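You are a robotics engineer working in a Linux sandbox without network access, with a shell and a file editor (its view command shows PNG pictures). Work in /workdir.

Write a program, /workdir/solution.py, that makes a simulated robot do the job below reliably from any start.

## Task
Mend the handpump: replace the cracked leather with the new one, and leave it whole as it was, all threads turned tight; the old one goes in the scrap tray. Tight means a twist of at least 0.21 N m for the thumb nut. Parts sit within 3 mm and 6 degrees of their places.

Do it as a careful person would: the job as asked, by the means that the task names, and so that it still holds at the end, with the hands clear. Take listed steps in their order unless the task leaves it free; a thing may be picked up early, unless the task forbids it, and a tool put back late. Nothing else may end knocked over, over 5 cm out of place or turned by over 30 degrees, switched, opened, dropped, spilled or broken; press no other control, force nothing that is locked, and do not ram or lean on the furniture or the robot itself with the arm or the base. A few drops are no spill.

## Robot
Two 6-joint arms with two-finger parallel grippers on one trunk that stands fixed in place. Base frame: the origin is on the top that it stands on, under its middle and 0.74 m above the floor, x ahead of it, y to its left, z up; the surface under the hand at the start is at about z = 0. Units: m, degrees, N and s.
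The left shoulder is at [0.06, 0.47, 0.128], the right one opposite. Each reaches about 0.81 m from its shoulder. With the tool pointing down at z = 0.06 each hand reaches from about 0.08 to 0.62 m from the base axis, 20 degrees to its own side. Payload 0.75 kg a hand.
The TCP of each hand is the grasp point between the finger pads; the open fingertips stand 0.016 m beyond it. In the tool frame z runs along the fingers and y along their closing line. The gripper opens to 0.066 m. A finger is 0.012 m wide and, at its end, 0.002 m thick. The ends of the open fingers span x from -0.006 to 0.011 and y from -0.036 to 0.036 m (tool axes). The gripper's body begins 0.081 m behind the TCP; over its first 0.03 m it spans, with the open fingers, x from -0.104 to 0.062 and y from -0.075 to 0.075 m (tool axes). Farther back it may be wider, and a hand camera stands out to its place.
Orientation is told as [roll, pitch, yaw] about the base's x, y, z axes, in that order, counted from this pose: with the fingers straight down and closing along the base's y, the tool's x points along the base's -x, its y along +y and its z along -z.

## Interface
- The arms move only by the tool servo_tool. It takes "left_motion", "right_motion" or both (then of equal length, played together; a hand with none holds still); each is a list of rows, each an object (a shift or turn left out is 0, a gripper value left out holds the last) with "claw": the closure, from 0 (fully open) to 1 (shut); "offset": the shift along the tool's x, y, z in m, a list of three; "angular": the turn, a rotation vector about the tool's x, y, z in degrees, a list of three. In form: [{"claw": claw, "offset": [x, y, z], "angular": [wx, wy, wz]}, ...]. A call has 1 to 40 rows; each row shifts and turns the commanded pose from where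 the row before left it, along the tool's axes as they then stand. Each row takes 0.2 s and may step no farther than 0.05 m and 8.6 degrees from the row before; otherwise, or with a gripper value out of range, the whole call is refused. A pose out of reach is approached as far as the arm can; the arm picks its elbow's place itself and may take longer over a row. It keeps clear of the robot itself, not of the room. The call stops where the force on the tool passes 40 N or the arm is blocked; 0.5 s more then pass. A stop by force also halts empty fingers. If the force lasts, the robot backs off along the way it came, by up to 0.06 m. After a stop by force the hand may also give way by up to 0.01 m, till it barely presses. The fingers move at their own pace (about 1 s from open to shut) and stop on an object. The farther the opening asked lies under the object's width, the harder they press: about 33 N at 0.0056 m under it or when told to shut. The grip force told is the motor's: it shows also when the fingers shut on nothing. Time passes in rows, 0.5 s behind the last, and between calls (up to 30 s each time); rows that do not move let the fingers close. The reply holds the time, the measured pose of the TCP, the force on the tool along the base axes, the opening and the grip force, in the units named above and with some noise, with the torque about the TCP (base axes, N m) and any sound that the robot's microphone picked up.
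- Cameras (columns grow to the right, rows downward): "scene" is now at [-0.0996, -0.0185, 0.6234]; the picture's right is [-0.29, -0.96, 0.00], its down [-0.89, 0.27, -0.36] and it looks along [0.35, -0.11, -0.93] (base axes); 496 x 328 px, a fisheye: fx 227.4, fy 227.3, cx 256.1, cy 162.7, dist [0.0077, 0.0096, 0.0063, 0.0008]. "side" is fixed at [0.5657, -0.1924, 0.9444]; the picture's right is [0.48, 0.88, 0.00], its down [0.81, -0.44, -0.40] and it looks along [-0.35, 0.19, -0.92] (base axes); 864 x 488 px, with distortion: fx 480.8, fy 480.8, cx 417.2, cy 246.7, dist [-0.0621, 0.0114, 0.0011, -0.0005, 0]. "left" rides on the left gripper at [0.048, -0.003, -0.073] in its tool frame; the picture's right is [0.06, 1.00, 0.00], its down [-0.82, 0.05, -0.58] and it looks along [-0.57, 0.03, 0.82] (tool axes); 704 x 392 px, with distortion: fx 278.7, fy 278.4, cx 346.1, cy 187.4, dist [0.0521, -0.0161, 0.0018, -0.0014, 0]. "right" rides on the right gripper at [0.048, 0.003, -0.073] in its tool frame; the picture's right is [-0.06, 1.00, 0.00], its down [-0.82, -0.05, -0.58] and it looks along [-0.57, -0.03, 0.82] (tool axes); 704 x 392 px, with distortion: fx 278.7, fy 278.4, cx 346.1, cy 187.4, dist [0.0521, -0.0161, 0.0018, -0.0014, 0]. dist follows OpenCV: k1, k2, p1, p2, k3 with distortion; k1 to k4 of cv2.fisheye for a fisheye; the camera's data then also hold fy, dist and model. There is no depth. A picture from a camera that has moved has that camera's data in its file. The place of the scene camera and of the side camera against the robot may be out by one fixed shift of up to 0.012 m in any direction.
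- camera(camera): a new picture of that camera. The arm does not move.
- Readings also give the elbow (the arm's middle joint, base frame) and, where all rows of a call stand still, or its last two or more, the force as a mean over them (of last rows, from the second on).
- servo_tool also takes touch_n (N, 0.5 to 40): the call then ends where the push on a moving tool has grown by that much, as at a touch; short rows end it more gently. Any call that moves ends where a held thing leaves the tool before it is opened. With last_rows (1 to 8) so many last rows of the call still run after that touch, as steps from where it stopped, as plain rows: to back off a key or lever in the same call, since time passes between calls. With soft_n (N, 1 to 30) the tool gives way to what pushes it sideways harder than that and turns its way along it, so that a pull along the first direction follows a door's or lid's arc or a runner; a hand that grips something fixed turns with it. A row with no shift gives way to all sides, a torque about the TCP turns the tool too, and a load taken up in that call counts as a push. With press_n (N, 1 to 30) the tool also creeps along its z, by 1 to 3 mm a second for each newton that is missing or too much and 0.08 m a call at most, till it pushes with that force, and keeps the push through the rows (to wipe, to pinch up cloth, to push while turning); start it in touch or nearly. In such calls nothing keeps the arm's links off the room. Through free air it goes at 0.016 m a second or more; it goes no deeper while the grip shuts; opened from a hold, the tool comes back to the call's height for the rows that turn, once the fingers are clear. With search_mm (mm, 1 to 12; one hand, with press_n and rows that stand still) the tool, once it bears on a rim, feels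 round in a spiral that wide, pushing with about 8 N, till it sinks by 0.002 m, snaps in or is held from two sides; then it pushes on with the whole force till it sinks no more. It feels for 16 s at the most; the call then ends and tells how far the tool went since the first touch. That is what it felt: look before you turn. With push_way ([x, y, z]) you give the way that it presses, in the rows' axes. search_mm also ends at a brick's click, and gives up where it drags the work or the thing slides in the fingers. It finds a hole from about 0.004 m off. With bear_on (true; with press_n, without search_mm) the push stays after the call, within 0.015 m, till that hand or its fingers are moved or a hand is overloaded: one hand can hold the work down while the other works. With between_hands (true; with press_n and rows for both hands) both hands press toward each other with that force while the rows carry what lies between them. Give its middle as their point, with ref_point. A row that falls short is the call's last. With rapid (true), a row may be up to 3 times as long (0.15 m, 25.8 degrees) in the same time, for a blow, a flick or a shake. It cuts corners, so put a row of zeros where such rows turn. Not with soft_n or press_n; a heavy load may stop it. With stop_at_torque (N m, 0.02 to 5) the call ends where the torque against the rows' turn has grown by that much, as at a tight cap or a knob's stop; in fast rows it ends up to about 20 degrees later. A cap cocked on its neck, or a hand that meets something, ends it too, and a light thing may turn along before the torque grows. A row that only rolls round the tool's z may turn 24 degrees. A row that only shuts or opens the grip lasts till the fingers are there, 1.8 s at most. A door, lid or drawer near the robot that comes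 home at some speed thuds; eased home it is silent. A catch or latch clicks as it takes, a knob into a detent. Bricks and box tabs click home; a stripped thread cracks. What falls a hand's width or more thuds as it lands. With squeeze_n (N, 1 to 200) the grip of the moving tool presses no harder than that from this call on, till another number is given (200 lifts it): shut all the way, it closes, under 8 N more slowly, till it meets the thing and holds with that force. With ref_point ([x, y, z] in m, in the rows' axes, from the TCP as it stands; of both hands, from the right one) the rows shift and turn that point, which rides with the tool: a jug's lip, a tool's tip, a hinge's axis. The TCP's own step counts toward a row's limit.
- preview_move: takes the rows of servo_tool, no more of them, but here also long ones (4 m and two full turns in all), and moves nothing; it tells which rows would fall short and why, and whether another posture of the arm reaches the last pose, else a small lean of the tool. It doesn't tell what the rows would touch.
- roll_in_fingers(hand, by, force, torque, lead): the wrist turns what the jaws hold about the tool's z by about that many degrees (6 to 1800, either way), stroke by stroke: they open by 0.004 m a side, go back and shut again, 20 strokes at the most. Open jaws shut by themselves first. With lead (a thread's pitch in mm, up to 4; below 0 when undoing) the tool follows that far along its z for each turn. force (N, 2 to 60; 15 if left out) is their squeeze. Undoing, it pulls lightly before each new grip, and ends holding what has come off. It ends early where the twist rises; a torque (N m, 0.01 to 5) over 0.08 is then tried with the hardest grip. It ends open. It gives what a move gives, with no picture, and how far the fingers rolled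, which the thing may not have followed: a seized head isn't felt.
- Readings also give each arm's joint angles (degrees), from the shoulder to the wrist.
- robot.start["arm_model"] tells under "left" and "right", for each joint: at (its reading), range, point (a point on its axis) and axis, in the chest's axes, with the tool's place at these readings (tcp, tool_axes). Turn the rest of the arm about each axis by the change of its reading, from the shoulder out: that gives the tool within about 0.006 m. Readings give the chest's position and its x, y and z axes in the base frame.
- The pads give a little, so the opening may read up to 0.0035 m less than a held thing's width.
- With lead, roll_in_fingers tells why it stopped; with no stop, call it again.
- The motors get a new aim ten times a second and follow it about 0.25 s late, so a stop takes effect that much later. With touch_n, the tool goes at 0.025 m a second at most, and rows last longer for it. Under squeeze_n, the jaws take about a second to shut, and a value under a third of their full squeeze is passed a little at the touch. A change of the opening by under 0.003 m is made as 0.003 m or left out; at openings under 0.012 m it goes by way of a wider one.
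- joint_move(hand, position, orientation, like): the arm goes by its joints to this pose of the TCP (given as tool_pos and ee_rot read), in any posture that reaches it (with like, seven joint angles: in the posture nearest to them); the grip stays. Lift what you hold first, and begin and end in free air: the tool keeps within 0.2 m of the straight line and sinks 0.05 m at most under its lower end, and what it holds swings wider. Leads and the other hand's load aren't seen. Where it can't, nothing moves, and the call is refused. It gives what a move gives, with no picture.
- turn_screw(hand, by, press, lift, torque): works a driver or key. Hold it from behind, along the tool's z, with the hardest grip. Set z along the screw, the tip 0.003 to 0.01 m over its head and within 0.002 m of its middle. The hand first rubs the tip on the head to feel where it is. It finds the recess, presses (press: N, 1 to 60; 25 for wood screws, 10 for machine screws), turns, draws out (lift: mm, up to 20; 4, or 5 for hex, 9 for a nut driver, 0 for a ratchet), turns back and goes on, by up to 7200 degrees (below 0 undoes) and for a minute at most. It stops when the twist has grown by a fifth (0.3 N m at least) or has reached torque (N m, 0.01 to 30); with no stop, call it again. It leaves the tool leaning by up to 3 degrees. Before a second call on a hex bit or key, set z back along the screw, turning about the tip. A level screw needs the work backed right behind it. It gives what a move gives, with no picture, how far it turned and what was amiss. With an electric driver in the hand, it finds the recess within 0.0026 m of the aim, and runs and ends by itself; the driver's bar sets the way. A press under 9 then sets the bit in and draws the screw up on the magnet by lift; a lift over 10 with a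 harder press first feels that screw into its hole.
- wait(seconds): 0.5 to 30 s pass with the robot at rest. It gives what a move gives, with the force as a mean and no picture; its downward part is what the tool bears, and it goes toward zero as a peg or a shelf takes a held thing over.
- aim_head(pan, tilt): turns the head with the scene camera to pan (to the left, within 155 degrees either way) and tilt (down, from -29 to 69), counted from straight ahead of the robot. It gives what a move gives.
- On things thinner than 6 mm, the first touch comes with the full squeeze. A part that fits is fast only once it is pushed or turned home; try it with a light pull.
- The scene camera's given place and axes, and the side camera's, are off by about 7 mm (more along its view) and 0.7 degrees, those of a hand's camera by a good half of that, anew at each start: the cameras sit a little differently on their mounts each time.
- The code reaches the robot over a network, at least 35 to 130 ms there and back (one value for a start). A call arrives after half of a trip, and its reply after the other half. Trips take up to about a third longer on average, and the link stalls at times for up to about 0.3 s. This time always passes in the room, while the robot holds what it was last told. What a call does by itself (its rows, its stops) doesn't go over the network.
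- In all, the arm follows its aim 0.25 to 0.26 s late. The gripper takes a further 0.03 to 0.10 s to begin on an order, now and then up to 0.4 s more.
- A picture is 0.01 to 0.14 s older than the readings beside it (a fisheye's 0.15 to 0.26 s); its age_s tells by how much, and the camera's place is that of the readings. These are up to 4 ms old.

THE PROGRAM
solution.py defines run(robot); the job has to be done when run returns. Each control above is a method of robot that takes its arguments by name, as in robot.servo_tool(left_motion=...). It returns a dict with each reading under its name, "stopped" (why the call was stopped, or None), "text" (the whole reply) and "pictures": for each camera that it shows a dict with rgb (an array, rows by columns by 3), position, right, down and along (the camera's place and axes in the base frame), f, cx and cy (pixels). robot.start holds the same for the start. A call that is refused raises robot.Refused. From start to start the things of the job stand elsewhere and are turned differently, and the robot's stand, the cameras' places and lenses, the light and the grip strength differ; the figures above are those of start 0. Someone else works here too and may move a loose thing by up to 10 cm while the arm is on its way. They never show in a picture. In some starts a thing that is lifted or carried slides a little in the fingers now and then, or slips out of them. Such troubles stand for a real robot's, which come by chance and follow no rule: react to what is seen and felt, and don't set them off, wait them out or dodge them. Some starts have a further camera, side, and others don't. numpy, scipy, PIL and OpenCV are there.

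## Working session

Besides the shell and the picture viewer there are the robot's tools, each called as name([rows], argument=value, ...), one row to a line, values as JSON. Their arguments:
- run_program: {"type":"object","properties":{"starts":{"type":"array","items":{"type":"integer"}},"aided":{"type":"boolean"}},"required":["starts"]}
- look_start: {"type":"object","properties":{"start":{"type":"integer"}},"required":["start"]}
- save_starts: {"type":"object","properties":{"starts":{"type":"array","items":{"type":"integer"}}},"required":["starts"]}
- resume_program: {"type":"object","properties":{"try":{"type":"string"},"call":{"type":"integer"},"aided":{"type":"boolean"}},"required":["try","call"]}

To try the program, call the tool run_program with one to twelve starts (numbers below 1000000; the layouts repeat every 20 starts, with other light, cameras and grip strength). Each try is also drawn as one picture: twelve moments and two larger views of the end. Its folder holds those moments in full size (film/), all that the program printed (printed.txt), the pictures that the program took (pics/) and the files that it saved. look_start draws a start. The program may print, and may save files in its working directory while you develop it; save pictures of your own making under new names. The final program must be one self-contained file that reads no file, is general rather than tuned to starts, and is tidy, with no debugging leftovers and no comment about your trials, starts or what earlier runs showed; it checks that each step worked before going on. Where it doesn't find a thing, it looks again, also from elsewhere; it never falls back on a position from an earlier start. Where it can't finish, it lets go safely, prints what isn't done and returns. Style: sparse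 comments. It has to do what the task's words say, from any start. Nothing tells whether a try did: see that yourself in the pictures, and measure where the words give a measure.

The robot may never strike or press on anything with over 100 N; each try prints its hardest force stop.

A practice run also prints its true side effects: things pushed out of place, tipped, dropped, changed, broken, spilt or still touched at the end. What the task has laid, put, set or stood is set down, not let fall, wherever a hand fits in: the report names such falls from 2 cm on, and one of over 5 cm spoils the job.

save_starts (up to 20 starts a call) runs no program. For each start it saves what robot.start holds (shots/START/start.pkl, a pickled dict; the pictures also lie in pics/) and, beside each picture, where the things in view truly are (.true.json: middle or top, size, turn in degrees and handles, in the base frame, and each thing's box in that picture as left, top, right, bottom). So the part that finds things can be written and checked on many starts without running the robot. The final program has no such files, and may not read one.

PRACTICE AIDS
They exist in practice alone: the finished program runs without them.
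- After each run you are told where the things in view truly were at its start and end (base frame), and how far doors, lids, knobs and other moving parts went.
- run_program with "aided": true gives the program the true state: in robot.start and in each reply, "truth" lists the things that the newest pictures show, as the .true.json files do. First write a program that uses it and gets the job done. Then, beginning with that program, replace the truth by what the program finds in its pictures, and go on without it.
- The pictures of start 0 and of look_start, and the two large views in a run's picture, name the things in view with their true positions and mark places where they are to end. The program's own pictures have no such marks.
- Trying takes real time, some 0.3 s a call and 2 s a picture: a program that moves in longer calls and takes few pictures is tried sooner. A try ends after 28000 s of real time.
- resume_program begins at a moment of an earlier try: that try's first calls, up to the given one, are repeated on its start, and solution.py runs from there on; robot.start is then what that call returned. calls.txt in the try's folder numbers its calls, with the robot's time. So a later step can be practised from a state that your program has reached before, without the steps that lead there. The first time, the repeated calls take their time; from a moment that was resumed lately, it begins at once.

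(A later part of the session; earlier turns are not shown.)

```bash
cd /workdir; wc -l src/*.py; cat src/a_base.py src/c_kin.py src/e_space.py
```

```text
   91 src/a_base.py
  271 src/b_vis.py
  119 src/b_world.py
   94 src/b_xfind.py
   62 src/c_kin.py
  299 src/d_rig.py
  140 src/e_space.py
  259 src/f_bench.py
  382 src/g_job.py
 1717 total
"""Mends the handpump: strips it, changes the leather and builds it up again.

The arms are soft and their readings are off, so every grip and every fit is steered by the hand's
camera: a solid model of the pump and its parts is fitted to the edges in the picture.
"""
import collections
import contextlib
import copy
import itertools

import cv2
import numpy as np
from scipy.sparse.csgraph import dijkstra
from scipy.spatial import cKDTree
from scipy.spatial.transform import Rotation

X, Y, Z = np.eye(3)
DOWN = np.diag([-1.0, 1.0, -1.0])
HANDS = ('left', 'right')


class Trouble(Exception):
    """A step that could not be done."""


# ---------------------------------------------------------------- poses (4 x 4, metres, degrees)

def rot(vector):
    return Rotation.from_rotvec(np.radians(vector)).as_matrix()


def rotvec(matrix):
    return np.degrees(Rotation.from_matrix(matrix[:3, :3]).as_rotvec())


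def pose(place=(0, 0, 0), turn=np.eye(3)):
    out = np.eye(4)
    out[:3, :3], out[:3, 3] = turn[:3, :3], place
    return out


def inv(frame):
    return pose(-frame[:3, :3].T @ frame[:3, 3], frame[:3, :3].T)


def apply(frame, points):
    return np.asarray(points, float) @ frame[:3, :3].T + frame[:3, 3]


def shifted(frame, shift):
    return pose(frame[:3, 3] + shift, frame)


def nudged(frame, step):
    """The frame shifted by step[:3] and turned about its own origin by step[3:], in the outer axes."""
    return pose(frame[:3, 3] + step[:3], rot(step[3:]) @ frame[:3, :3])


def gap(goal, frame):
    return np.r_[goal[:3, 3] - frame[:3, 3], rotvec(goal[:3, :3] @ frame[:3, :3].T)]


def norm(vector):
    return float(np.linalg.norm(vector))


def unit(vectors):
    return vectors / np.maximum(np.linalg.norm(vectors, axis=-1, keepdims=True), 1e-12)


def tilt(frame):
    return float(np.degrees(np.arccos(min(1.0, abs(frame[2, 2])))))


def upright(frame):
    """The frame with its z set straight up by the least turn."""
    return pose(frame[:3, 3], Rotation.align_vectors([Z], [frame[:3, 2]])[0].as_matrix() @ frame[:3, :3])


def heading(vector):
    return float(np.degrees(np.arctan2(vector[1], vector[0])))


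def wrap(angle):
    return (angle + 180) % 360 - 180


def spread(shift, turn):
    """Covariance of a pose from deviations in mm and degrees, each one number or three."""
    return np.diag(np.r_[np.ones(3) * shift / 1000, np.ones(3) * turn] ** 2)


# ---------------------------------------------------------------- the arm's joints

LINKS = np.array([(0, 0, 0), (0, 0, 0), (0.0595, 0, 0.3), (0, 0, 0.2), (0, 0, 0.1), (0, 0, 0.1048), (0, 0, 0.095)])
MASSES = ((1, (0.02, 0, 0.2), 0.8), (2, (0, 0, 0.1), 0.32), (3, (0, 0, 0.05), 0.41), (4, (0, 0, 0.04), 0.11), (5, (-0.015, 0, 0), 0.6))


def spin(axis, angle):
    c, s = np.cos(np.radians(angle)), np.sin(np.radians(angle))
    return np.array([[c, 0, s], [0, 1, 0], [-s, 0, c]] if axis == 'y' else [[c, -s, 0], [s, c, 0], [0, 0, 1]])


class Chain:
    def __init__(self, start, hand):
        model = start['arm_model'][hand]
        self.shoulder = np.add(start['chest position'], model['point'][1])
        self.sense = np.sign(model['axis'][0][2])
        self.limits = np.delete(model['range'], 2, 0).T

    def frames(self, joints):
        """The frames of the six links and of the tool."""
        frame, out = pose(self.shoulder), []
        for link, axis, angle in zip(LINKS, 'zyyzyzz', [*joints, 0]):
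            frame = frame @ pose(link, spin(axis, angle * self.sense if axis == 'z' else angle))
            out.append(frame)
        return out

    def axes(self, frames):
        return np.array([f[:3, 1] if axis == 'y' else f[:3, 2] * self.sense for f, axis in zip(frames, 'zyyzyz')])

    def jacobian(self, frames):
        """How the tool moves for each degree of each joint."""
        axes = self.axes(frames)
        return np.c_[np.radians(np.cross(axes, frames[6][:3, 3] - [f[:3, 3] for f in frames[:6]])), axes].T

    def loads(self, frames):
        """The torque of the arm's weight at each joint."""
        places = np.array([apply(frames[link], place) for link, place, _ in MASSES])
        forces = np.array([-9.81 * mass * Z for _, _, mass in MASSES])
        return np.array([np.cross(places[max(k - 1, 0):] - frames[k][:3, 3], forces[max(k - 1, 0):]).sum(0) @ axis
                         for k, axis in enumerate(self.axes(frames))])

    def solve(self, tool, near):
        """The joint angles for a tool pose that lie nearest to `near`, or None out of reach."""
        wrist = apply(tool, [0, 0, -LINKS[5:, 2].sum()]) - self.shoulder
        upper, fore, length = norm(LINKS[2]), LINKS[3:5, 2].sum(), norm(wrist)
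        if not 0.1 < length < upper + fore - 1e-5:
            return None
        crank = np.degrees(np.arctan2(LINKS[2, 0], LINKS[2, 2]))
        bend = np.degrees(np.arccos((length ** 2 - upper ** 2 - fore ** 2) / (2 * upper * fore)))
        rise = np.degrees(np.arccos((length ** 2 + upper ** 2 - fore ** 2) / (2 * upper * length)))
        swing, lift = heading(wrist), np.degrees(np.arccos(wrist[2] / length)) - rise - crank
        rest = (spin('z', swing) @ spin('y', lift + bend + crank)).T @ tool[:3, :3]
        roll, pitch, twist = heading(rest[:2, 2]), np.degrees(np.arccos(np.clip(rest[2, 2], -1, 1))), heading(rest[2, :2] * [-1, 1])
        options = [np.array([swing * self.sense, lift, bend + crank, (roll + flip) * self.sense, pitch * sign, (twist + flip) * self.sense])
                   for flip, sign in ((0, 1), (180, -1))]
        return min((near + wrap(option - near) for option in options), key=lambda joints: np.abs(joints - near)[3:5].sum())

    def room(self, joints):
        """Degrees left to the end of a joint, the stretched elbow, the straight wrist or the hand's bracket meeting the forearm."""
        return min((joints - self.limits[0]).min(), (self.limits[1] - joints).min(), joints[2] - 20, joints[4] - 10,
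                   max(101 - joints[4], 135 - abs(joints[5])))


# ---------------------------------------------------------------- things, and the room between them

Grip = collections.namedtuple('Grip', 'height pad width opening squeeze')
SWEEP = np.array([9.0, 9.0, 7.0, 4.0, 4.0, 2.0])  # mm at the hand's farthest corner for each degree
FAR, BEST = 0.05, 21.0


class Thing:
    """`frame` is the thing's pose on the table or in its holder's tool; `seated` says that it sits on the pump.

    A grip names the height at which it is held, the point of the pads that goes there, its width there,
    and the opening and squeeze to use. `tilts` are the ways it may come to lie.
    """

    def __init__(self, name, solids, grip=None, tilts=(0,), round=True, weight=0.0):
        self.name, self.grip, self.tilts, self.round, self.weight = name, grip, tilts, round, weight
        self.frame, self.holder, self.seated, self.lost, self.misses = pose(), None, False, True, 0
        self.shape(solids)

    def shape(self, solids):
        self.solids, self.points = solids, skin(solids)
        self.radius = float(np.linalg.norm(self.points[:, :2], axis=1).max())

    @property
    def pose(self):
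        return self.holder.tool() @ self.frame if self.holder else self.frame

    def resting(self):
        return upright(self.frame) if tilt(self.frame) < 5 and self.frame[2, 2] > 0 else self.frame

    def spins(self):
        return headings(0, 360, 15) if self.round else [pose()]

    def stances(self):
        """The poses in which it may lie on the table."""
        stances = []
        for angle in self.tilts:
            tipped = pose(turn=rot(angle * Y))
            points = apply(tipped, self.points)
            tipped = shifted(tipped, [-points[:, 0].mean() * (angle != 0), 0, -points[:, 2].min()])
            stances += [turn @ tipped for turn in (headings(0, 360, 15) if angle or not self.round else [pose()])]
        return stances


class Hull:
    """Six-sided solids, for telling how near points come to them."""

    def __init__(self, solids):
        self.normals, self.offsets = np.vstack([s.normals for s in solids]), np.hstack([s.offsets for s in solids])
        self.corners = corners(solids)
        self.middle, self.half = (self.corners.max(0) + self.corners.min(0)) / 2, np.ptp(self.corners, axis=0) / 2 + FAR

    def distance(self, frame, points):
        local = (points - frame[:3, 3]) @ frame[:3, :3]
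        local = local[(np.abs(local - self.middle) < self.half).all(1)]
        if not len(local):
            return FAR
        return min(FAR, (self.normals @ local.T - self.offsets[:, None]).reshape(-1, 6, len(local)).max(1).min())

    def lowest(self, frame):
        return (self.corners @ frame[2, :3]).min() + frame[2, 3]

    def from_wall(self, frame):
        return WALL_X - (self.corners @ frame[0, :3]).max() - frame[0, 3]


def bounds(solid):
    (x0, y0, z0), (x1, y1, z1) = corners([solid]).min(0), corners([solid]).max(0)
    return Solid(box(x0, x1, y0, y1), z0, z1, 'finger')


class Space:
    """The room that an arm, with its fingers so far open and with what it holds, has among some points."""

    def __init__(self, arm, points, opening, held=None, margin=1.0):
        self.arm, self.points, self.margin = arm, points, margin
        self.fingers, self.hand, self.forearm = Hull(finger_shape(opening)), Hull(HAND), Hull(FOREARM)
        self.load = held and Hull(moved([bounds(solid) for solid in held.solids], held.frame))

    def clearance(self, joints, table=True):
        frames = self.arm.frames(joints)
        low = [self.fingers] + [self.load] * bool(self.load)
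        return min(self.forearm.distance(frames[2], self.points), self.hand.lowest(frames[6]), self.hand.from_wall(frames[6]),
                   *(hull.distance(frames[6], self.points) for hull in low + [self.hand]),
                   *(hull.lowest(frames[6]) for hull in low if table))

    def rate(self, tool, rise):
        """How well the arm can work at a pose and straight over it, up to BEST."""
        path = []
        for height in (rise, 0, 0.008, (0.008 + rise) / 2):
            path.append(self.arm.joints_for(shifted(tool, height * Z), path[0] if path else NEUTRAL))
            if path[-1] is None or self.arm.chain.room(path[-1]) < 8 * self.margin:
                return -np.inf
        close = self.clearance(path[1], False)
        if close < 0.001 * self.margin:
            return -np.inf
        clear = min(self.clearance(path[k], False) for k in (0, 2, 3))
        room = min(map(self.arm.chain.room, path[:2]))
        return 0.3 * min(room, 30) + 400 * min(clear, 0.02) + 500 * min(close, 0.008) if clear > 0.004 * self.margin else -np.inf

    def leg(self, start, end, least):
        """The cost of going straight in the joints, and the least clearance on the way."""
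        length = norm((end - start) * SWEEP)
        clear = []
        for share in np.linspace(0, 1, int(length / 14) + 2):
            clear.append(self.clearance(start + share * (end - start)))
            if clear[-1] < least:
                return np.inf, 0.0
        return 20 + length * np.mean(1 + np.maximum((0.04 - np.array(clear)) / 0.008, 0) ** 2), min(clear)

    def route(self, goal):
        """Legs (joints at the end, least clearance) from where the arm is to the goal's joints."""
        arm = self.arm
        nodes = [arm.joints, goal]
        for joints in nodes + [(arm.joints + goal) / 2]:
            frames = arm.frames(joints)
            inward = unit((frames[0] - frames[6])[:3, 3] * [1, 1, 0])
            for way, far in itertools.product((Z, -frames[6][:3, 2], Z + inward, 0.3 * Z + X, 0.3 * Z - X), (0.04, 0.09, 0.16)):
                via = arm.joints_for(shifted(frames[6], far * unit(way)), joints)
                if via is not None and arm.chain.room(via) > 5 and self.clearance(via) > 0.012 \
                        and min(norm((via - node) * SWEEP) for node in nodes) > 25:
                    nodes.append(via)
        ends = min(self.clearance(nodes[0]), self.clearance(goal))
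        nodes, least, known = np.array(nodes), min(0.008, ends - 0.002), {}
        costs = 40 + 1.6 * np.linalg.norm((nodes[:, None] - nodes) * SWEEP, axis=-1)
        while True:
            total, before = dijkstra(costs, indices=1, return_predecessors=True)
            if not np.isfinite(total[0]):
                raise Trouble(f'the {arm.hand} arm finds no clear way')
            path = [0]
            while path[-1] != 1:
                path.append(before[path[-1]])
            legs = list(zip(path, path[1:]))
            if all(leg in known for leg in legs):
                return [(nodes[b], known[a, b]) for a, b in legs]
            a, b = next(leg for leg in legs if leg not in known)
            costs[a, b], known[a, b] = self.leg(nodes[a], nodes[b], least)
            costs[b, a], known[b, a] = costs[a, b], known[a, b]
```

```bash
cd /workdir; cat src/d_rig.py src/b_world.py
```

```text
# ---------------------------------------------------------------- the robot, and where its hands truly are

FULL_OPENING = 0.066
SOFTNESS = np.array([0, 0.2, 0.145, 0.7, 0.7, 0])  # how far a joint sags from its aim for each N m
DRAG = np.array([0.1, 0.95, 0.33, 0.1, 0.15, 0.12])  # how far a joint that has slid trails its aim
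JUMP = np.array([0.12, 0.24, 0.18, 0.3, 0.3, 0.3])  # the least that a sticking joint moves
LEVERS = np.array([8.0, 8.0, 6.0, 3.5, 3.5, 0.8])  # mm at the fingers for each degree
NEUTRAL = np.array([0.0, 0, 60, 0, 90, 0])
SHOULDER, WRIST = np.eye(6)[[1, 5]]
ARM_DOUBT = np.r_[1.2, 1.0, 1.0, 2.5, 2.5, 2.5, 0.003, 0.003, 0.004, 0.3, 0.3, 0.3, 0.1, 0.1, [0.001] * 3, [0.15] * 3]
DOUBT = np.r_[0.015, 0.015, 2.0, ARM_DOUBT, ARM_DOUBT]
OFFSETS, MOUNT, SAG, REST = slice(0, 6), slice(6, 12), slice(12, 14), slice(14, 20)


class Rig:
    """Keeps a Kalman filter over the pump's place and each arm's errors, fed by the fits of the pictures.

    An arm's errors: an offset of each joint, the camera's seat on the hand, the sag of shoulder and
    elbow under load, and a rest that holds only near the present pose. Poses are in the pump's frame.
    """

    def __init__(self, robot):
        self.robot, self.reply = robot, robot.start
        self.state, self.cover = np.zeros(len(DOUBT)), np.diag(DOUBT ** 2)
        self.arms = [Arm(self, hand, 3 + k * len(ARM_DOUBT)) for k, hand in enumerate(HANDS)]
        for arm in self.arms:
            arm.errors[SAG] = 0.03, 0.2

    def call(self, name, **arguments):
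        try:
            reply = getattr(self.robot, name)(**arguments)
        except self.robot.Refused as refusal:
            raise Trouble(f'the robot refused a call ({refusal})')
        if 'left_tool_pos' in reply:
            self.reply = reply
            for arm in self.arms:
                arm.read(arm.told(reply))
        return reply

    def picture(self, camera):
        return Picture(self.call('camera', camera=camera)['pictures'][camera])

    def base(self):
        """The robot's base frame."""
        return inv(pose((*self.state[:2], 0), spin('z', self.state[2])))

    def learn(self, predict, fit_with, accept):
        """Fits the pose that predict() gives from the state, and takes the result in if it is accepted."""
        frame, slope = predict(), np.zeros((6, len(self.state)))
        for k, step in enumerate(0.01 * DOUBT):
            self.state[k] += step
            slope[:, k] = gap(predict(), frame) / step
            self.state[k] -= step
        cover = slope @ self.cover @ slope.T
        fit = fit_with(frame, cover)
        if not accept(fit):
            return False
        gain = self.cover @ slope.T @ np.linalg.inv(cover)
        self.state += gain @ gap(fit.frame, frame)
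        self.cover -= gain @ (cover - fit.cover) @ gain.T
        self.cover = (self.cover + self.cover.T) / 2
        return True


class Arm:
    def __init__(self, rig, hand, first):
        self.rig, self.hand, self.chain = rig, hand, Chain(rig.reply, hand)
        self.span = slice(first, first + len(ARM_DOUBT))
        self.seat, self.held = None, None
        self.bias, self.drag = np.zeros(6), DRAG
        self.read(self.told(rig.reply))
        self.restart()
        self.seen_at = self.joints
        self.home = self.chain.solve(pose((0.24, 0.42 * np.sign(self.chain.shoulder[1]), 0.32), DOWN), NEUTRAL)

    @property
    def errors(self):
        return self.rig.state[self.span]

    @property
    def opening(self):
        return self.rig.reply[self.hand + '_grip_width']

    @property
    def force(self):
        """The upward force on the tool and its load."""
        return self.rig.reply[self.hand + '_wrist_force'][2] + self.burden

    @property
    def torque(self):
        """The twist against turning clockwise."""
        return self.rig.reply[self.hand + '_ft_torque'][2]

    @property
    def burden(self):
        return self.held.weight if self.held else 0

    def told(self, reply):
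        turn = Rotation.from_euler('xyz', reply[self.hand + '_ee_rot'], degrees=True).as_matrix()
        return pose(reply[self.hand + '_tool_pos'], turn @ DOWN)

    def read(self, tool):
        near = np.delete(self.rig.reply[self.hand + '_joint angles'], 2)
        joints = self.chain.solve(tool, near)
        self.joints = near if joints is None else joints
        self.load = self.torques(self.joints)[1:3]

    def torques(self, joints):
        frames = self.chain.frames(joints)
        return self.chain.loads(frames) - self.burden * np.degrees(self.chain.jacobian(frames)[2])

    def bend(self):
        return self.errors[OFFSETS] + np.r_[0, self.errors[SAG] * self.load, 0, 0, 0]

    def frames(self, joints):
        """Where the links and the tool truly are at these readings."""
        frames = self.chain.frames(joints + self.bend())
        return self.rig.base() @ np.array(frames[:6] + [nudged(frames[6], self.errors[REST])])

    def tool(self):
        return self.frames(self.joints)[6]

    def mount(self):
        return nudged(self.seat, self.errors[MOUNT])

    def camera(self):
        return self.tool() @ self.mount()

    def joints_for(self, tool, near=NEUTRAL):
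        """The readings at which the tool truly is at that pose, or None."""
        bend = self.bend()
        joints = self.chain.solve(nudged(inv(self.rig.base()) @ tool, -self.errors[REST]), near + bend)
        return None if joints is None else joints - bend

    def forget(self):
        """Lets the local rest of the error fade by how far the arm went since its last picture."""
        share = np.exp(-(0.02 + norm((self.joints - self.seen_at) * LEVERS) / 80))
        rest = np.arange(self.span.start, self.span.stop)[REST]
        self.rig.state[rest] *= share
        self.rig.cover[rest] *= share
        self.rig.cover[:, rest] *= share
        self.rig.cover[rest, rest] += (1 - share ** 2) * ARM_DOUBT[REST] ** 2
        self.seen_at = self.joints

    def picture(self):
        picture = self.rig.picture(self.hand)
        if self.seat is None:
            self.seat = inv(self.told(self.rig.reply)) @ picture.told
        self.read(picture.told @ inv(self.seat))
        self.forget()
        return picture

    def send(self, aims, rest=0, **options):
        """Commands a chain of joint aims, one row each, then some still rows. Tells what stopped it, if anything."""
        tools = [self.chain.frames(joints)[6] for joints in [self.aim] + aims]
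        steps = [inv(a) @ b for a, b in zip(tools, tools[1:])] + [np.eye(4)] * rest
        rows = [{'offset': step[:3, 3].tolist(), 'angular': rotvec(step).tolist()} for step in steps]
        for first in range(0, len(rows), 40):
            reply = self.rig.call('servo_tool', **{self.hand + '_motion': rows[first:first + 40]}, **options)
            self.aim = aims[min(first + 40, len(aims)) - 1]
            stop = reply['stopped'] or ('out of reach' in reply['text'] and 'out of reach')
            if stop:
                self.restart()
            if self.held and self.opening < 0.4 * self.held.grip.width:
                thing = self.let_go()
                thing.lost = True
                raise Trouble(f'the {thing.name} slipped out of the fingers')
            if stop:
                return stop
        return None

    def restart(self):
        """After a move whose last aim is not known."""
        self.aim, self.astray = self.joints.copy(), True

    def holding_aim(self, joints):
        return joints + self.bias - SOFTNESS * self.torques(joints)

    def anchor(self):
        """In free air, sets the robot's commanded pose outright, since rows only shift it."""
        aim = self.holding_aim(self.joints)
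        tool = self.chain.frames(aim)[6]
        angles = Rotation.from_matrix(tool[:3, :3] @ DOWN).as_euler('xyz', degrees=True)
        self.astray = False
        try:
            self.rig.call('joint_move', hand=self.hand, position=tool[:3, 3].tolist(), orientation=angles.tolist(),
                          like=np.insert(aim, 2, 0).tolist())
        except Trouble:
            return
        self.aim = aim

    def follow(self, path, rest=1, free=True):
        """Goes along joint readings, aiming each joint ahead by its sag and friction.

        In free air the lag that is left at the end corrects both, and nothing may stop the arm.
        """
        aims, joints, start, way = [], self.joints, self.joints, np.zeros(6)
        for point in path:
            going = np.abs(point - joints) > 0.3 * JUMP
            way, joints = np.where(going, np.sign(point - joints), way), np.where(going, point, joints)
            aims.append(self.holding_aim(joints) + way * self.drag)
        if len(path) == 1:
            aims[0] += way * np.maximum(0.3 * JUMP - way * (aims[0] - self.aim), 0)
        stop = self.send(aims, rest)
        if free:
            if stop:
                raise Trouble(f'the {self.hand} arm was stopped ({stop})')
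            lag = self.aim - self.holding_aim(self.joints)
            slid = (way != 0) & (np.abs(self.joints - start) > 0.5 * JUMP)
            excess = np.where(slid, lag - way * self.drag, lag - np.clip(lag, -self.drag - JUMP, self.drag + JUMP))
            self.bias = self.bias + 0.45 * excess
            self.drag = np.clip(self.drag + 0.25 * way * excess, 0.4 * DRAG, 1.8 * DRAG)
        return stop

    def move(self, goal, pace=0.01, rest=1, free=True):
        """Goes straight to a pose."""
        start, path = self.tool(), [self.joints]
        way = gap(goal, start)
        count = int(np.ceil(max(norm(way[:3]) / pace, norm(way[3:]) / 5, 1)))
        for k in range(count):
            path.append(self.joints_for(nudged(start, way * (k + 1) / count), path[-1]))
            if path[-1] is None or self.chain.room(path[-1]) < 0:
                raise Trouble(f'the {self.hand} arm does not reach far enough')
        return self.follow(path[1:], rest, free)

    def settle(self, goal, side=0.6, height=1.5, turn=0.8, point=(0, 0, 0), tries=12):
        """Brings a point of the tool to where it is at the goal pose, within so many mm and degrees.

        Each try moves those joints whose jumps are likely to leave the least error.
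        """
        if norm(gap(goal, self.tool()) / [0.004, 0.004, 0.004, 3, 3, 3]) > 1:
            self.move(goal)
        scale = 1 / np.array([side / 1000, side / 1000, height / 1000, turn, turn, turn])
        for attempt in range(tries):
            frames = self.frames(self.joints)
            frames[6] = frames[6] @ pose(point)
            miss = gap(goal @ pose(point), frames[6]) * scale
            if max(norm(miss[:2]), abs(miss[2]), norm(miss[3:])) < 1 + 0.05 * attempt:
                return
            slope, options = self.chain.jacobian(frames) * scale[:, None], []
            for chosen in np.array(list(itertools.product((0, 1), repeat=6)))[1:]:
                move = np.linalg.lstsq(slope * chosen, miss, rcond=1e-4)[0]
                move = chosen * np.sign(move) * np.clip(np.abs(move), JUMP, 4)
                options.append((norm(miss - slope @ move) ** 2 + norm(slope * chosen * 0.4 * JUMP) ** 2, move))
            move = min(options, key=lambda option: option[0])[1]
            count = int(max(np.abs(move * LEVERS).max() / 10, np.abs(move).sum() / 5)) + 1
            self.follow([self.joints + move * (k + 1) / count for k in range(count)])

    def push(self, goal, step=0.002, force=10):
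        """Goes straight up or down to a pose in short steps, unless something holds it back. Tells how far it stays from it."""
        left = goal[2, 3] - self.tool()[2, 3]
        way, left = np.sign(left), abs(left)
        short = left
        while left > 0.0005 and left - short < 0.012:
            short = min(short, left) - step
            stop = self.move(shifted(goal, -way * short * Z), step / 2, rest=2, free=False)
            left = way * (goal[2, 3] - self.tool()[2, 3])
            if stop or -way * self.force > force:
                break
        return left

    def raised(self, goal, height):
        """The pose from which the shoulder alone brings the tool down by this height to the goal."""
        joints = self.joints_for(goal, self.joints)
        if joints is None:
            raise Trouble(f'the {self.hand} arm does not reach far enough')
        return self.frames(joints + SHOULDER * height / self.chain.jacobian(self.frames(joints))[2, 1])[6]

    def dip(self, level):
        """Sinks to a level by the shoulder alone, so that the other joints stay as they stick."""
        first = max(self.aim[1], self.holding_aim(self.joints)[1] + self.drag[1] - 0.3)
        for aim in first + 0.2 * np.arange(1, 14):
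            stop = self.send([self.aim + SHOULDER * (aim - self.aim[1])], 2)
            if stop or self.force > 10 or self.tool()[2, 3] < level:
                break

    def relax(self):
        self.follow([self.joints], free=False)

    def twist(self, angle, pace=20, **options):
        """Turns the last joint alone, until it stands so far clockwise."""
        way = WRIST * (angle * self.chain.sense - self.aim[5])
        count = int(abs(way[5]) / pace) + 1
        return self.send([self.aim + way * (k + 1) / count for k in range(count)], **options)

    def open(self, width, squeeze=200):
        claw = float(np.clip(1 - width / FULL_OPENING, 0, 1))
        if self.rig.call('servo_tool', **{self.hand + '_motion': [{'claw': claw}]}, squeeze_n=squeeze)['stopped']:
            self.restart()

    def hold(self, thing):
        thing.frame, thing.holder, thing.seated, self.held = inv(self.tool()) @ thing.frame, self, False, thing

    def let_go(self):
        thing = self.held
        thing.frame, thing.holder, self.held = thing.pose, None, None
        return thing


# ---------------------------------------------------------------- shapes of the things
# The pump's frame: on the table under the valve's pin, x away from the spout, y along the studs.
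# Each part's frame is the middle of its underside.

STUD_Y, STUD_TOP, PIN_TOP, SEAT_TOP, BARREL_FOOT, FLANGE_TOP = 0.064, 0.159, 0.064, 0.042, 0.030, 0.142
LEATHER_HEIGHT, NUT_HEIGHT, HANDLE_HEIGHT, PEG_SHOULDER, TRAY_FLOOR = 0.005, 0.016, 0.1397, 0.020, 0.004
FLANGE_HEIGHT, THREAD, PITCH, STROKE, FINGERTIP, WALL_X = 0.1028, 0.008, 0.00125, 0.04, 0.0166, 0.39


def lozenge(middle, end):
    """Outline of a flange: a round middle and a round ear at each stud."""
    bend = np.arcsin((middle - end) / STUD_Y)
    arcs = [(middle, 0, -bend, bend), (end, STUD_Y, bend, np.pi - bend),
            (middle, 0, np.pi - bend, np.pi + bend), (end, -STUD_Y, np.pi + bend, 2 * np.pi - bend)]
    return np.array([(radius * np.cos(a), y + radius * np.sin(a))
                     for radius, y, first, last in arcs for a in np.linspace(first, last, 11 if y else 6)])


def disc(radius, z0, z1, colour, edges='tbs', at=(0, 0), **more):
    return Solid(circle(radius, *at, 36 if radius > 0.006 else 16), z0, z1, colour, edges, **more)


def dot(radius, z, colour, at=(0, 0)):
    return disc(radius, z, z + 1e-4, colour, 't', at)


def rod(radius, z0, z1, tip, colour, tip_colour, at=(0, 0)):
    return [disc(radius, z0, z1 - 0.002, colour, 's', at),
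            disc(radius, z1 - 0.002, z1, tip_colour, 't', at, top=circle(tip, *at, 16))]


def level(height):
    """The frame for a solid that lies along x."""
    return pose(height * Z, rot(90 * Y))


def block(x0, x1, y, z0, z1):
    return Solid(box(x0, x1, -y, y), z0, z1, 'finger', '')


def finger_shape(opening):
    solids = []
    for side in (-1, 1):
        def section(x0, x1, y0, y1):
            return box(x0, x1, *sorted((side * (opening / 2 + y0), side * (opening / 2 + y1))))
        waist = section(-0.0173, 0.0181, 0.0043, 0.0222)
        solids += [Solid(waist, -0.03, FINGERTIP, 'finger', 'ts', top=section(-0.0013, 0.0087, 0, 0.0018)),
                   Solid(section(-0.03, 0.026, 0.007, 0.03), -0.085, -0.03, 'finger', '', top=waist),
                   Solid(section(0.01, 0.032, 0.005, 0.028), -0.068, -0.05, 'finger', '')]
    return solids


def barrel_shape(stroke):
    return [disc(0.029, 0, FLANGE_HEIGHT, 'red', 's'),
            Solid(lozenge(0.0307, 0.0146), FLANGE_HEIGHT, 0.1114, 'red'),
            *(dot(0.0051, 0.1114, 'hole', at) for at in STUDS),
            disc(0.008, -0.058, -0.025, 'red', 's', frame=level(0.0836)),
            disc(0.009, 0.06, 0.088, 'red', '', (-0.066, 0)),
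            disc(0.0095, 0.1114, 0.12, 'brass', ''),
            disc(0.003, 0.12, HANDLE_HEIGHT + stroke, 'steel', ''),
            disc(0.0091, -0.0315, 0.0315, 'wood', 's', frame=level(HANDLE_HEIGHT + stroke))]


def leather_shape(colour):
    return [disc(0.022, 0, LEATHER_HEIGHT, colour, 't'), dot(0.0036, LEATHER_HEIGHT, 'bore')]


def moved(solids, frame):
    """The solids as they lie in the frame's outer frame."""
    out = [copy.copy(solid) for solid in solids]
    for solid in out:
        solid.low, solid.high = apply(frame, solid.low), apply(frame, solid.high)
        solid.along, solid.normals = solid.along @ frame[:3, :3].T, solid.normals @ frame[:3, :3].T
        solid.offsets = solid.offsets + solid.normals @ frame[:3, 3]
    return out


def skin(solids):
    """Points all over the solids' faces."""
    points = []
    for solid in solids:
        run = np.r_[0, np.cumsum(np.linalg.norm(solid.along, axis=1))]
        height = norm(solid.high[0] - solid.low[0])
        pitch = np.clip(run[-1] / 40, 0.003, 0.016)
        index = np.interp(np.arange(0, run[-1], pitch), run, np.arange(len(run)))
        rings = [solid.at(index, index * 0 + share) for share in np.linspace(0, 1, int(height / max(pitch, 0.006)) + 2)]
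        middle = solid.high.mean(0)
        shares = np.arange(0, 1, max(pitch, 0.006) / np.linalg.norm(solid.high - middle, axis=1).max())
        points += rings + [middle + (rings[-1] - middle) * share for share in shares]
    points = np.vstack(points)
    return points[np.unique(np.round(points / 0.003), axis=0, return_index=True)[1]]


STUDS = (0, STUD_Y), (0, -STUD_Y)
BASE = [Solid(box(-0.0797, 0.0596, -0.1096, 0.1096), 0.001, 0.0172, 'wood'),
        Solid([(-0.0748, 0), (-0.0627, -0.0095), (-0.0627, 0.0095)], 0.0172, 0.0173, 'paint', 't'),
        Solid(lozenge(0.0398, 0.0148), 0.019, 0.0292, 'iron'),
        disc(0.036, 0.0292, 0.034, 'iron', ''),
        disc(0.017, 0.0292, SEAT_TOP, 'brass', 't', side='shade'),
        *(dot(0.0033, SEAT_TOP, 'bore', apply(pose(turn=rot((30 + 60 * k) * Z)), 0.0095 * X)[:2]) for k in range(6)),
        *rod(0.0028, SEAT_TOP, PIN_TOP, 0.0017, 'knurl', 'brass'),
        *(solid for at in STUDS for solid in rod(0.0037, 0.0292, STUD_TOP, 0.0029, 'steel', 'thread', at))]
NUT = [disc(0.0148, 0, NUT_HEIGHT, 'brass', 'ts', side='knurl'), dot(0.0043, NUT_HEIGHT, 'bore')]
WEIGHT = [disc(0.016, 0, 0.007, 'brass', 't', side='shade'), disc(0.009, 0.007, 0.024, 'brass', 'ts', side='knurl'),
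          dot(0.0034, 0.024, 'bore')]
PEG_BOARD = [Solid(box(-0.03, 0.03, -0.028, 0.028), 0, 0.0084, 'wood'), disc(0.008, 0.0084, PEG_SHOULDER, 'wood', ''),
             disc(0.003, PEG_SHOULDER, 0.024, 'wood', '')]
TRAY = [Solid(box(-0.051, 0.051, -0.04, 0.04), 0, TRAY_FLOOR, 'tin', 't'),
        *(Solid(box(-length, length, width - 0.0025, width), 0, 0.025, 'tin', 't', frame=pose(turn=rot(angle * Z)))
          for length, width, angles in ((0.05, 0.044, (0, 180)), (0.039, 0.0547, (90, 270))) for angle in angles)]
LEAFLET = [Solid(box(-0.094, 0.096, -0.21, 0.21), 0, 0.275, 'paper', top=box(0.016, 0.018, -0.21, 0.21))]
HAND = [block(-0.03, 0.032, 0.076, -0.125, -0.079), block(-0.065, -0.03, 0.02, -0.135, -0.095),
        block(-0.11, -0.055, 0.023, -0.14, -0.09), block(-0.03, 0.04, 0.035, -0.225, -0.125),
        block(0.03, 0.064, 0.018, -0.09, -0.057)]
FOREARM = [block(-0.04, 0.04, 0.04, -0.03, 0.32)]
TRUNK = [disc(0.045, 0, 0.03, 'finger'), disc(0.025, 0, 0.4, 'finger', top=circle(0.025, -0.08)),
         *(disc(radius, 0, 0.11, 'finger', at=(x, y)) for radius, x in ((0.11, 0.06), (0.09, -0.08)) for y in (-0.47, 0.47))]
```

```bash
cd /workdir; cat src/f_bench.py
```

```text
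# ---------------------------------------------------------------- looking and getting about

HEAD_VIEWS = (-12, 62), (15, 66), (-35, 55)


class Bench:
    def __init__(self, robot):
        self.rig = Rig(robot)
        self.arms, self.overview = self.rig.arms, None
        flat = Grip(0.0025, (0.0037, 0, 0.013), 0.044, 0.054, 20)
        knurled = Grip(0.008, (0, 0, 0.013), 0.0296, 0.046, 200)
        self.base = Thing('pump', BASE, round=False)
        self.barrel = Thing('barrel', barrel_shape(0), Grip(HANDLE_HEIGHT, (0.002, 0, 0.0073), 0.018, 0.04, 200), round=False, weight=3.0)
        self.nuts = [Thing(f'{side} thumb nut', NUT, knurled, (0, 90)) for side in HANDS]
        self.weight = Thing('weight', WEIGHT, Grip(0.0155, (0.003, 0, 0.012), 0.018, 0.036, 200), (0, 112))
        self.cracked = Thing('cracked leather', leather_shape('cracked'), flat)
        self.leather = Thing('new leather', leather_shape('leather'), flat)
        self.pegs = Thing('peg board', PEG_BOARD, round=False)
        self.tray = Thing('scrap tray', TRAY, round=False)
        self.tray.points = skin(TRAY[1:])
        self.leaflet = Thing('leaflet', LEAFLET, round=False)
        self.seats = {self.base: pose(), self.barrel: pose(BARREL_FOOT * Z), self.cracked: pose(SEAT_TOP * Z),
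                      self.weight: pose((SEAT_TOP + LEATHER_HEIGHT) * Z),
                      **{nut: pose((*at, FLANGE_TOP)) for nut, at in zip(self.nuts, STUDS)}}
        for thing, seat in self.seats.items():
            thing.frame, thing.seated, thing.lost = seat, True, False
        self.seats[self.leather] = self.seats[self.cracked]
        self.things = [*self.seats, self.pegs, self.tray, self.leaflet]
        self.trunk, self.on_peg, self.stroke = skin(TRUNK), True, 0.0

    def standing(self, *but):
        return [thing for thing in self.things if not (thing.lost or thing.holder or thing in but)]

    def obstacles(self, *but):
        return np.vstack([apply(self.rig.base(), self.trunk)] + [apply(thing.frame, thing.points) for thing in self.standing(*but)])

    def bodies(self, camera, arm, *but):
        """What else there is before a camera: the things, the robot, and the fingers of the arm that bears it."""
        bodies = [(thing.solids, inv(camera) @ thing.frame) for thing in self.standing(*but)]
        if arm is None:
            return bodies + [(TRUNK, inv(camera) @ self.rig.base())]
        if arm.held and arm.held not in but:
            bodies.append((arm.held.solids, inv(arm.mount()) @ arm.held.frame))
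        return bodies + [(finger_shape(arm.opening), inv(arm.mount()))]

    def fit(self, picture, camera, arm, thing, frame, cover):
        """Fits a thing near a pose, which for a held thing is in the tool's frame."""
        others, outer = self.bodies(camera, arm, thing), inv(arm.mount() if thing.holder else camera)
        return Fit(picture, thing.solids, frame, cover, lambda at: outer @ at, lambda at: others)

    def refit(self, picture, arm, thing):
        """Corrects a thing's pose from a hand's picture. Tells whether it shows there."""
        if thing.holder:
            covers = spread((1.5, 0.7, 1.5), (1.5, 3, 1.5)), spread((4, 1, 4), (5, 15, 6))
        elif thing.seated:
            covers = spread((0.8, 0.8, 2), (0.7, 0.7, 1)), spread((2, 2, 5), (2, 2, 2))
        else:
            covers = spread((3, 3, 2), (0.7, 0.7, 2)), spread((10, 10, 3), (1, 1, 8))
        guesses = [(thing.frame if thing.holder else thing.resting(), cover) for cover in covers]
        if thing is self.barrel and thing.holder:
            guesses += [(thing.frame @ pose((self.stroke - stroke) * Z), covers[1]) for stroke in np.linspace(0, STROKE, 5)]
        fits = []
        for frame, cover in guesses:
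            fits.append(self.fit(picture, arm.camera(), arm, thing, frame, cover))
            if fits[-1].support > 0.7 and fits[-1].surprise < 3:
                break
        best = max(fits, key=lambda fit: fit.support - 0.01 * fit.surprise)
        if best.support < (0.28 if thing is self.tray else 0.45) or best.count < 12:
            return False
        thing.frame = best.frame
        if thing is self.barrel and thing.holder:
            self.set_stroke(apply(inv(thing.frame), thing.grip.pad)[2] - HANDLE_HEIGHT)
        return True

    def set_stroke(self, stroke):
        """Notes how far the plunger is drawn out of the barrel."""
        self.stroke = min(stroke, STROKE) if stroke > 0.004 else 0.0
        self.barrel.shape(barrel_shape(self.stroke))
        self.barrel.grip = self.barrel.grip._replace(height=HANDLE_HEIGHT + self.stroke)

    def look(self, arm, *things):
        return self.study(arm.picture(), arm, *things)

    def study(self, picture, arm, *things):
        """Corrects the arm by the pump in its picture, then these things. Tells whether they all showed.

        With no things named, it tells whether the pump showed.
        """
        shown = {arm.held: self.refit(picture, arm, arm.held)} if arm.held else {}
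        fixed = [thing for thing in self.standing(*things) if thing.seated]
        solids = [solid for thing in fixed for solid in moved(thing.solids, thing.frame)]
        pump = self.rig.learn(arm.camera,
                              lambda frame, cover: Fit(picture, solids, frame, cover, inv, lambda at: self.bodies(at, arm, *fixed)),
                              lambda fit: fit.support > 0.45 and fit.count > 30 and fit.surprise < 7)
        return all([shown[thing] if thing in shown else self.refit(picture, arm, thing) for thing in things]) if things else pump

    def travel(self, arm, goal):
        """Goes through free air to these joint readings, with the other arm out of the way."""
        for other in self.arms:
            if other is not arm:
                self.park(other)
        if goal is None:
            raise Trouble(f'the {arm.hand} arm does not reach far enough')
        self.drive(arm, goal)

    def drive(self, arm, goal):
        space = Space(arm, self.obstacles(), arm.opening, arm.held)
        if arm.astray and space.clearance(arm.joints) > 0.02:
            arm.anchor()
        for end, clear in space.route(goal):
            way, pace = end - arm.joints, np.clip(800 * clear, 10, 30)
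            count = int(max(norm(way * SWEEP) / pace, np.abs(way).sum() / 6)) + 1
            arm.follow([arm.joints + way * (k + 1) / count for k in range(count)])

    def park(self, arm):
        if np.abs(arm.joints - arm.home).max() > 5:
            self.drive(arm, arm.home)

    def vantages(self, arm, target, distance):
        """Joint readings from which the hand's camera sees a point, each from another side, the best first."""
        space, mount, options = Space(arm, self.obstacles(), arm.opening, arm.held), arm.mount(), []
        sight = apply(mount, distance * unit(Z - 0.3 * Y + 0.65 * X * bool(arm.held)))
        for yaw, lean in itertools.product(range(0, 360, 20), (0, -10, 10, -20, 20, -35)):
            joints = arm.joints_for(pose(target, spin('z', yaw) @ spin('y', lean) @ DOWN) @ pose(-sight))
            if joints is not None and arm.chain.room(joints) > 10 and space.clearance(joints) > 0.035:
                options.append((abs(lean) + 0.1 * abs(joints[5] - arm.joints[5]), yaw, joints))
        taken = []
        for _, yaw, joints in sorted(options, key=lambda option: option[0]):
            if all(abs(wrap(yaw - other)) > 50 for other in taken):
                taken.append(yaw)
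                yield joints

    def nearest_arm(self, place):
        return min(self.arms, key=lambda arm: norm(apply(self.rig.base(), arm.chain.shoulder) - place))

    def head_picture(self, view):
        for arm in self.arms:
            self.park(arm)
        self.rig.call('aim_head', pan=view[0], tilt=view[1])
        self.rig.call('wait', seconds=0.6)
        return self.rig.picture('scene')

    def table_view(self, picture, known):
        base = self.rig.base()
        return TopView(picture, base @ picture.told, apply(base, 0.35 * X), 0.6, 0.006, known)

    def sightings(self, picture, thing, masked=True):
        """Likely poses of a thing in a picture from the head."""
        camera = self.rig.base() @ picture.told
        known = self.bodies(camera, None, thing)
        found = self.table_view(picture, known if masked else known[-1:]).find(thing.solids, thing.stances())
        return [self.fit(picture, camera, None, thing, frame, spread((6, 6, 1), (0.3, 0.3, 5))).frame
                for score, frame in found if score > 0.62 and apply(inv(self.rig.base()), frame[:3, 3])[0] > 0.02]

    def survey(self):
        """Finds the pump and the other things from the head, and sets each arm's errors by its own pictures."""
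        self.rig.call('wait', seconds=1)
        for arm in self.arms:
            arm.anchor()
            arm.open(FULL_OPENING)
            self.sight_fingers(arm)
            arm.move(arm.frames(arm.home)[6], 0.025)
            self.sight_fingers(arm)
        parts = self.standing()
        whole = Thing('pump', [solid for thing in parts for solid in moved(thing.solids, thing.frame)], round=False)
        for thing in parts:
            thing.lost = True
        for view in HEAD_VIEWS:
            picture = self.head_picture(view)
            found = self.sightings(picture, whole)
            if found:
                break
        else:
            raise Trouble('the pump was not found')
        self.rig.state[:3] = *found[0][:2, 3], heading(found[0][:, 0])
        for thing in parts:
            thing.lost = False
        for thing in (self.leaflet, self.tray, self.pegs):
            for frame in self.sightings(picture, thing, thing is not self.leaflet)[:1]:
                thing.frame, thing.lost = frame, False
        self.overview = self.table_view(picture, self.bodies(self.rig.base() @ picture.told, None))
        for arm in self.arms[::-1]:
            self.sight_pump(arm)

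    def sight_fingers(self, arm):
        picture = arm.picture()
        self.rig.learn(arm.mount, lambda frame, cover: Fit(picture, finger_shape(arm.opening), frame, cover, inv, lambda at: []),
                       lambda fit: fit.support > 0.5)

    def sight_pump(self, arm):
        views = 0
        for distance in (0.29, 0.26, 0.33):
            for joints in itertools.islice(self.vantages(arm, 0.09 * Z, distance), 3):
                self.travel(arm, joints)
                views += self.look(arm)
                if views == 2:
                    return
        raise Trouble(f'the pump does not show from the {arm.hand} hand')

    def sight_barrel(self):
        """Measures how the barrel sits within the play that the studs leave it, so that it can steer the hands again."""
        barrel, arm = self.barrel, self.nearest_arm(0 * Z)
        cover, views = spread((1.2, 1.2, 0.05), (0.05, 0.05, 1.5)), 0
        barrel.frame = pose((*barrel.frame[:2, 3], BARREL_FOOT), upright(barrel.frame))
        for joints in itertools.chain(*(self.vantages(arm, 0.09 * Z, distance) for distance in (0.27, 0.31))):
            self.travel(arm, joints)
            picture, flat = arm.picture(), barrel.frame
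            if self.study(picture, arm, barrel):
                if barrel.frame[2, 3] > BARREL_FOOT + 0.002:
                    raise Trouble('the barrel is not down on its foot')
                fit = self.fit(picture, arm.camera(), arm, barrel, flat, cover)
                barrel.frame, cover, views = fit.frame, fit.cover + spread((0.2, 0.2, 0.01), 0.01), views + 1
                if views == 2:
                    return
        if not views:
            barrel.lost = True
            raise Trouble('the barrel is not seen on the pump')

    def scan(self, thing, place, views):
        """Searches from a hand: where the thing was, then on the table round a place."""
        arm = self.nearest_arm(place)
        for joints in itertools.islice(self.vantages(arm, place, 0.25 + thing.radius), views):
            self.travel(arm, joints)
            picture = arm.picture()
            self.study(picture, arm)
            camera = arm.camera()
            view = TopView(picture, camera, place, 0.18, 0.003, self.bodies(camera, arm, thing))
            guesses = [frame for score, frame in view.find(thing.solids, thing.stances()) if score > 0.55]
            fits = [self.fit(picture, camera, arm, thing, frame, spread((4, 4, 2), (1.5, 1.5, 8))) for frame in [thing.resting()] + guesses]
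            best = max(fits, key=lambda fit: fit.support * (fit.count > 12))
            if best.support > 0.5 and best.count > 12:
                self.found(thing, best.frame)
                return True
        return False

    def found(self, thing, frame):
        seat = self.seats.get(thing)
        thing.frame, thing.lost = frame, False
        thing.seated = seat is not None and norm(gap(frame, seat) / [0.004, 0.004, 0.012, 6, 6, np.inf]) < 1

    def seek(self, thing):
        """Finds a thing anew: from over its last place, then from the head, then from other sides."""
        if thing is self.leather and self.on_peg:
            self.seek(self.pegs)
            thing.frame = self.pegs.frame @ pose(PEG_SHOULDER * Z)
            thing.lost = not self.look(self.nearest_arm(thing.frame[:3, 3]), thing)
            self.on_peg = not thing.lost
            if self.on_peg:
                return
        thing.lost, last = True, thing.frame[:3, 3].copy()
        if self.scan(thing, last, 1):
            return
        for view in HEAD_VIEWS:
            if any(self.scan(thing, frame[:3, 3], 2) for frame in self.sightings(self.head_picture(view), thing)):
                return
        if not self.scan(thing, last * [1, 1, 0], 6):
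            raise Trouble(f'the {thing.name} was not found')
```

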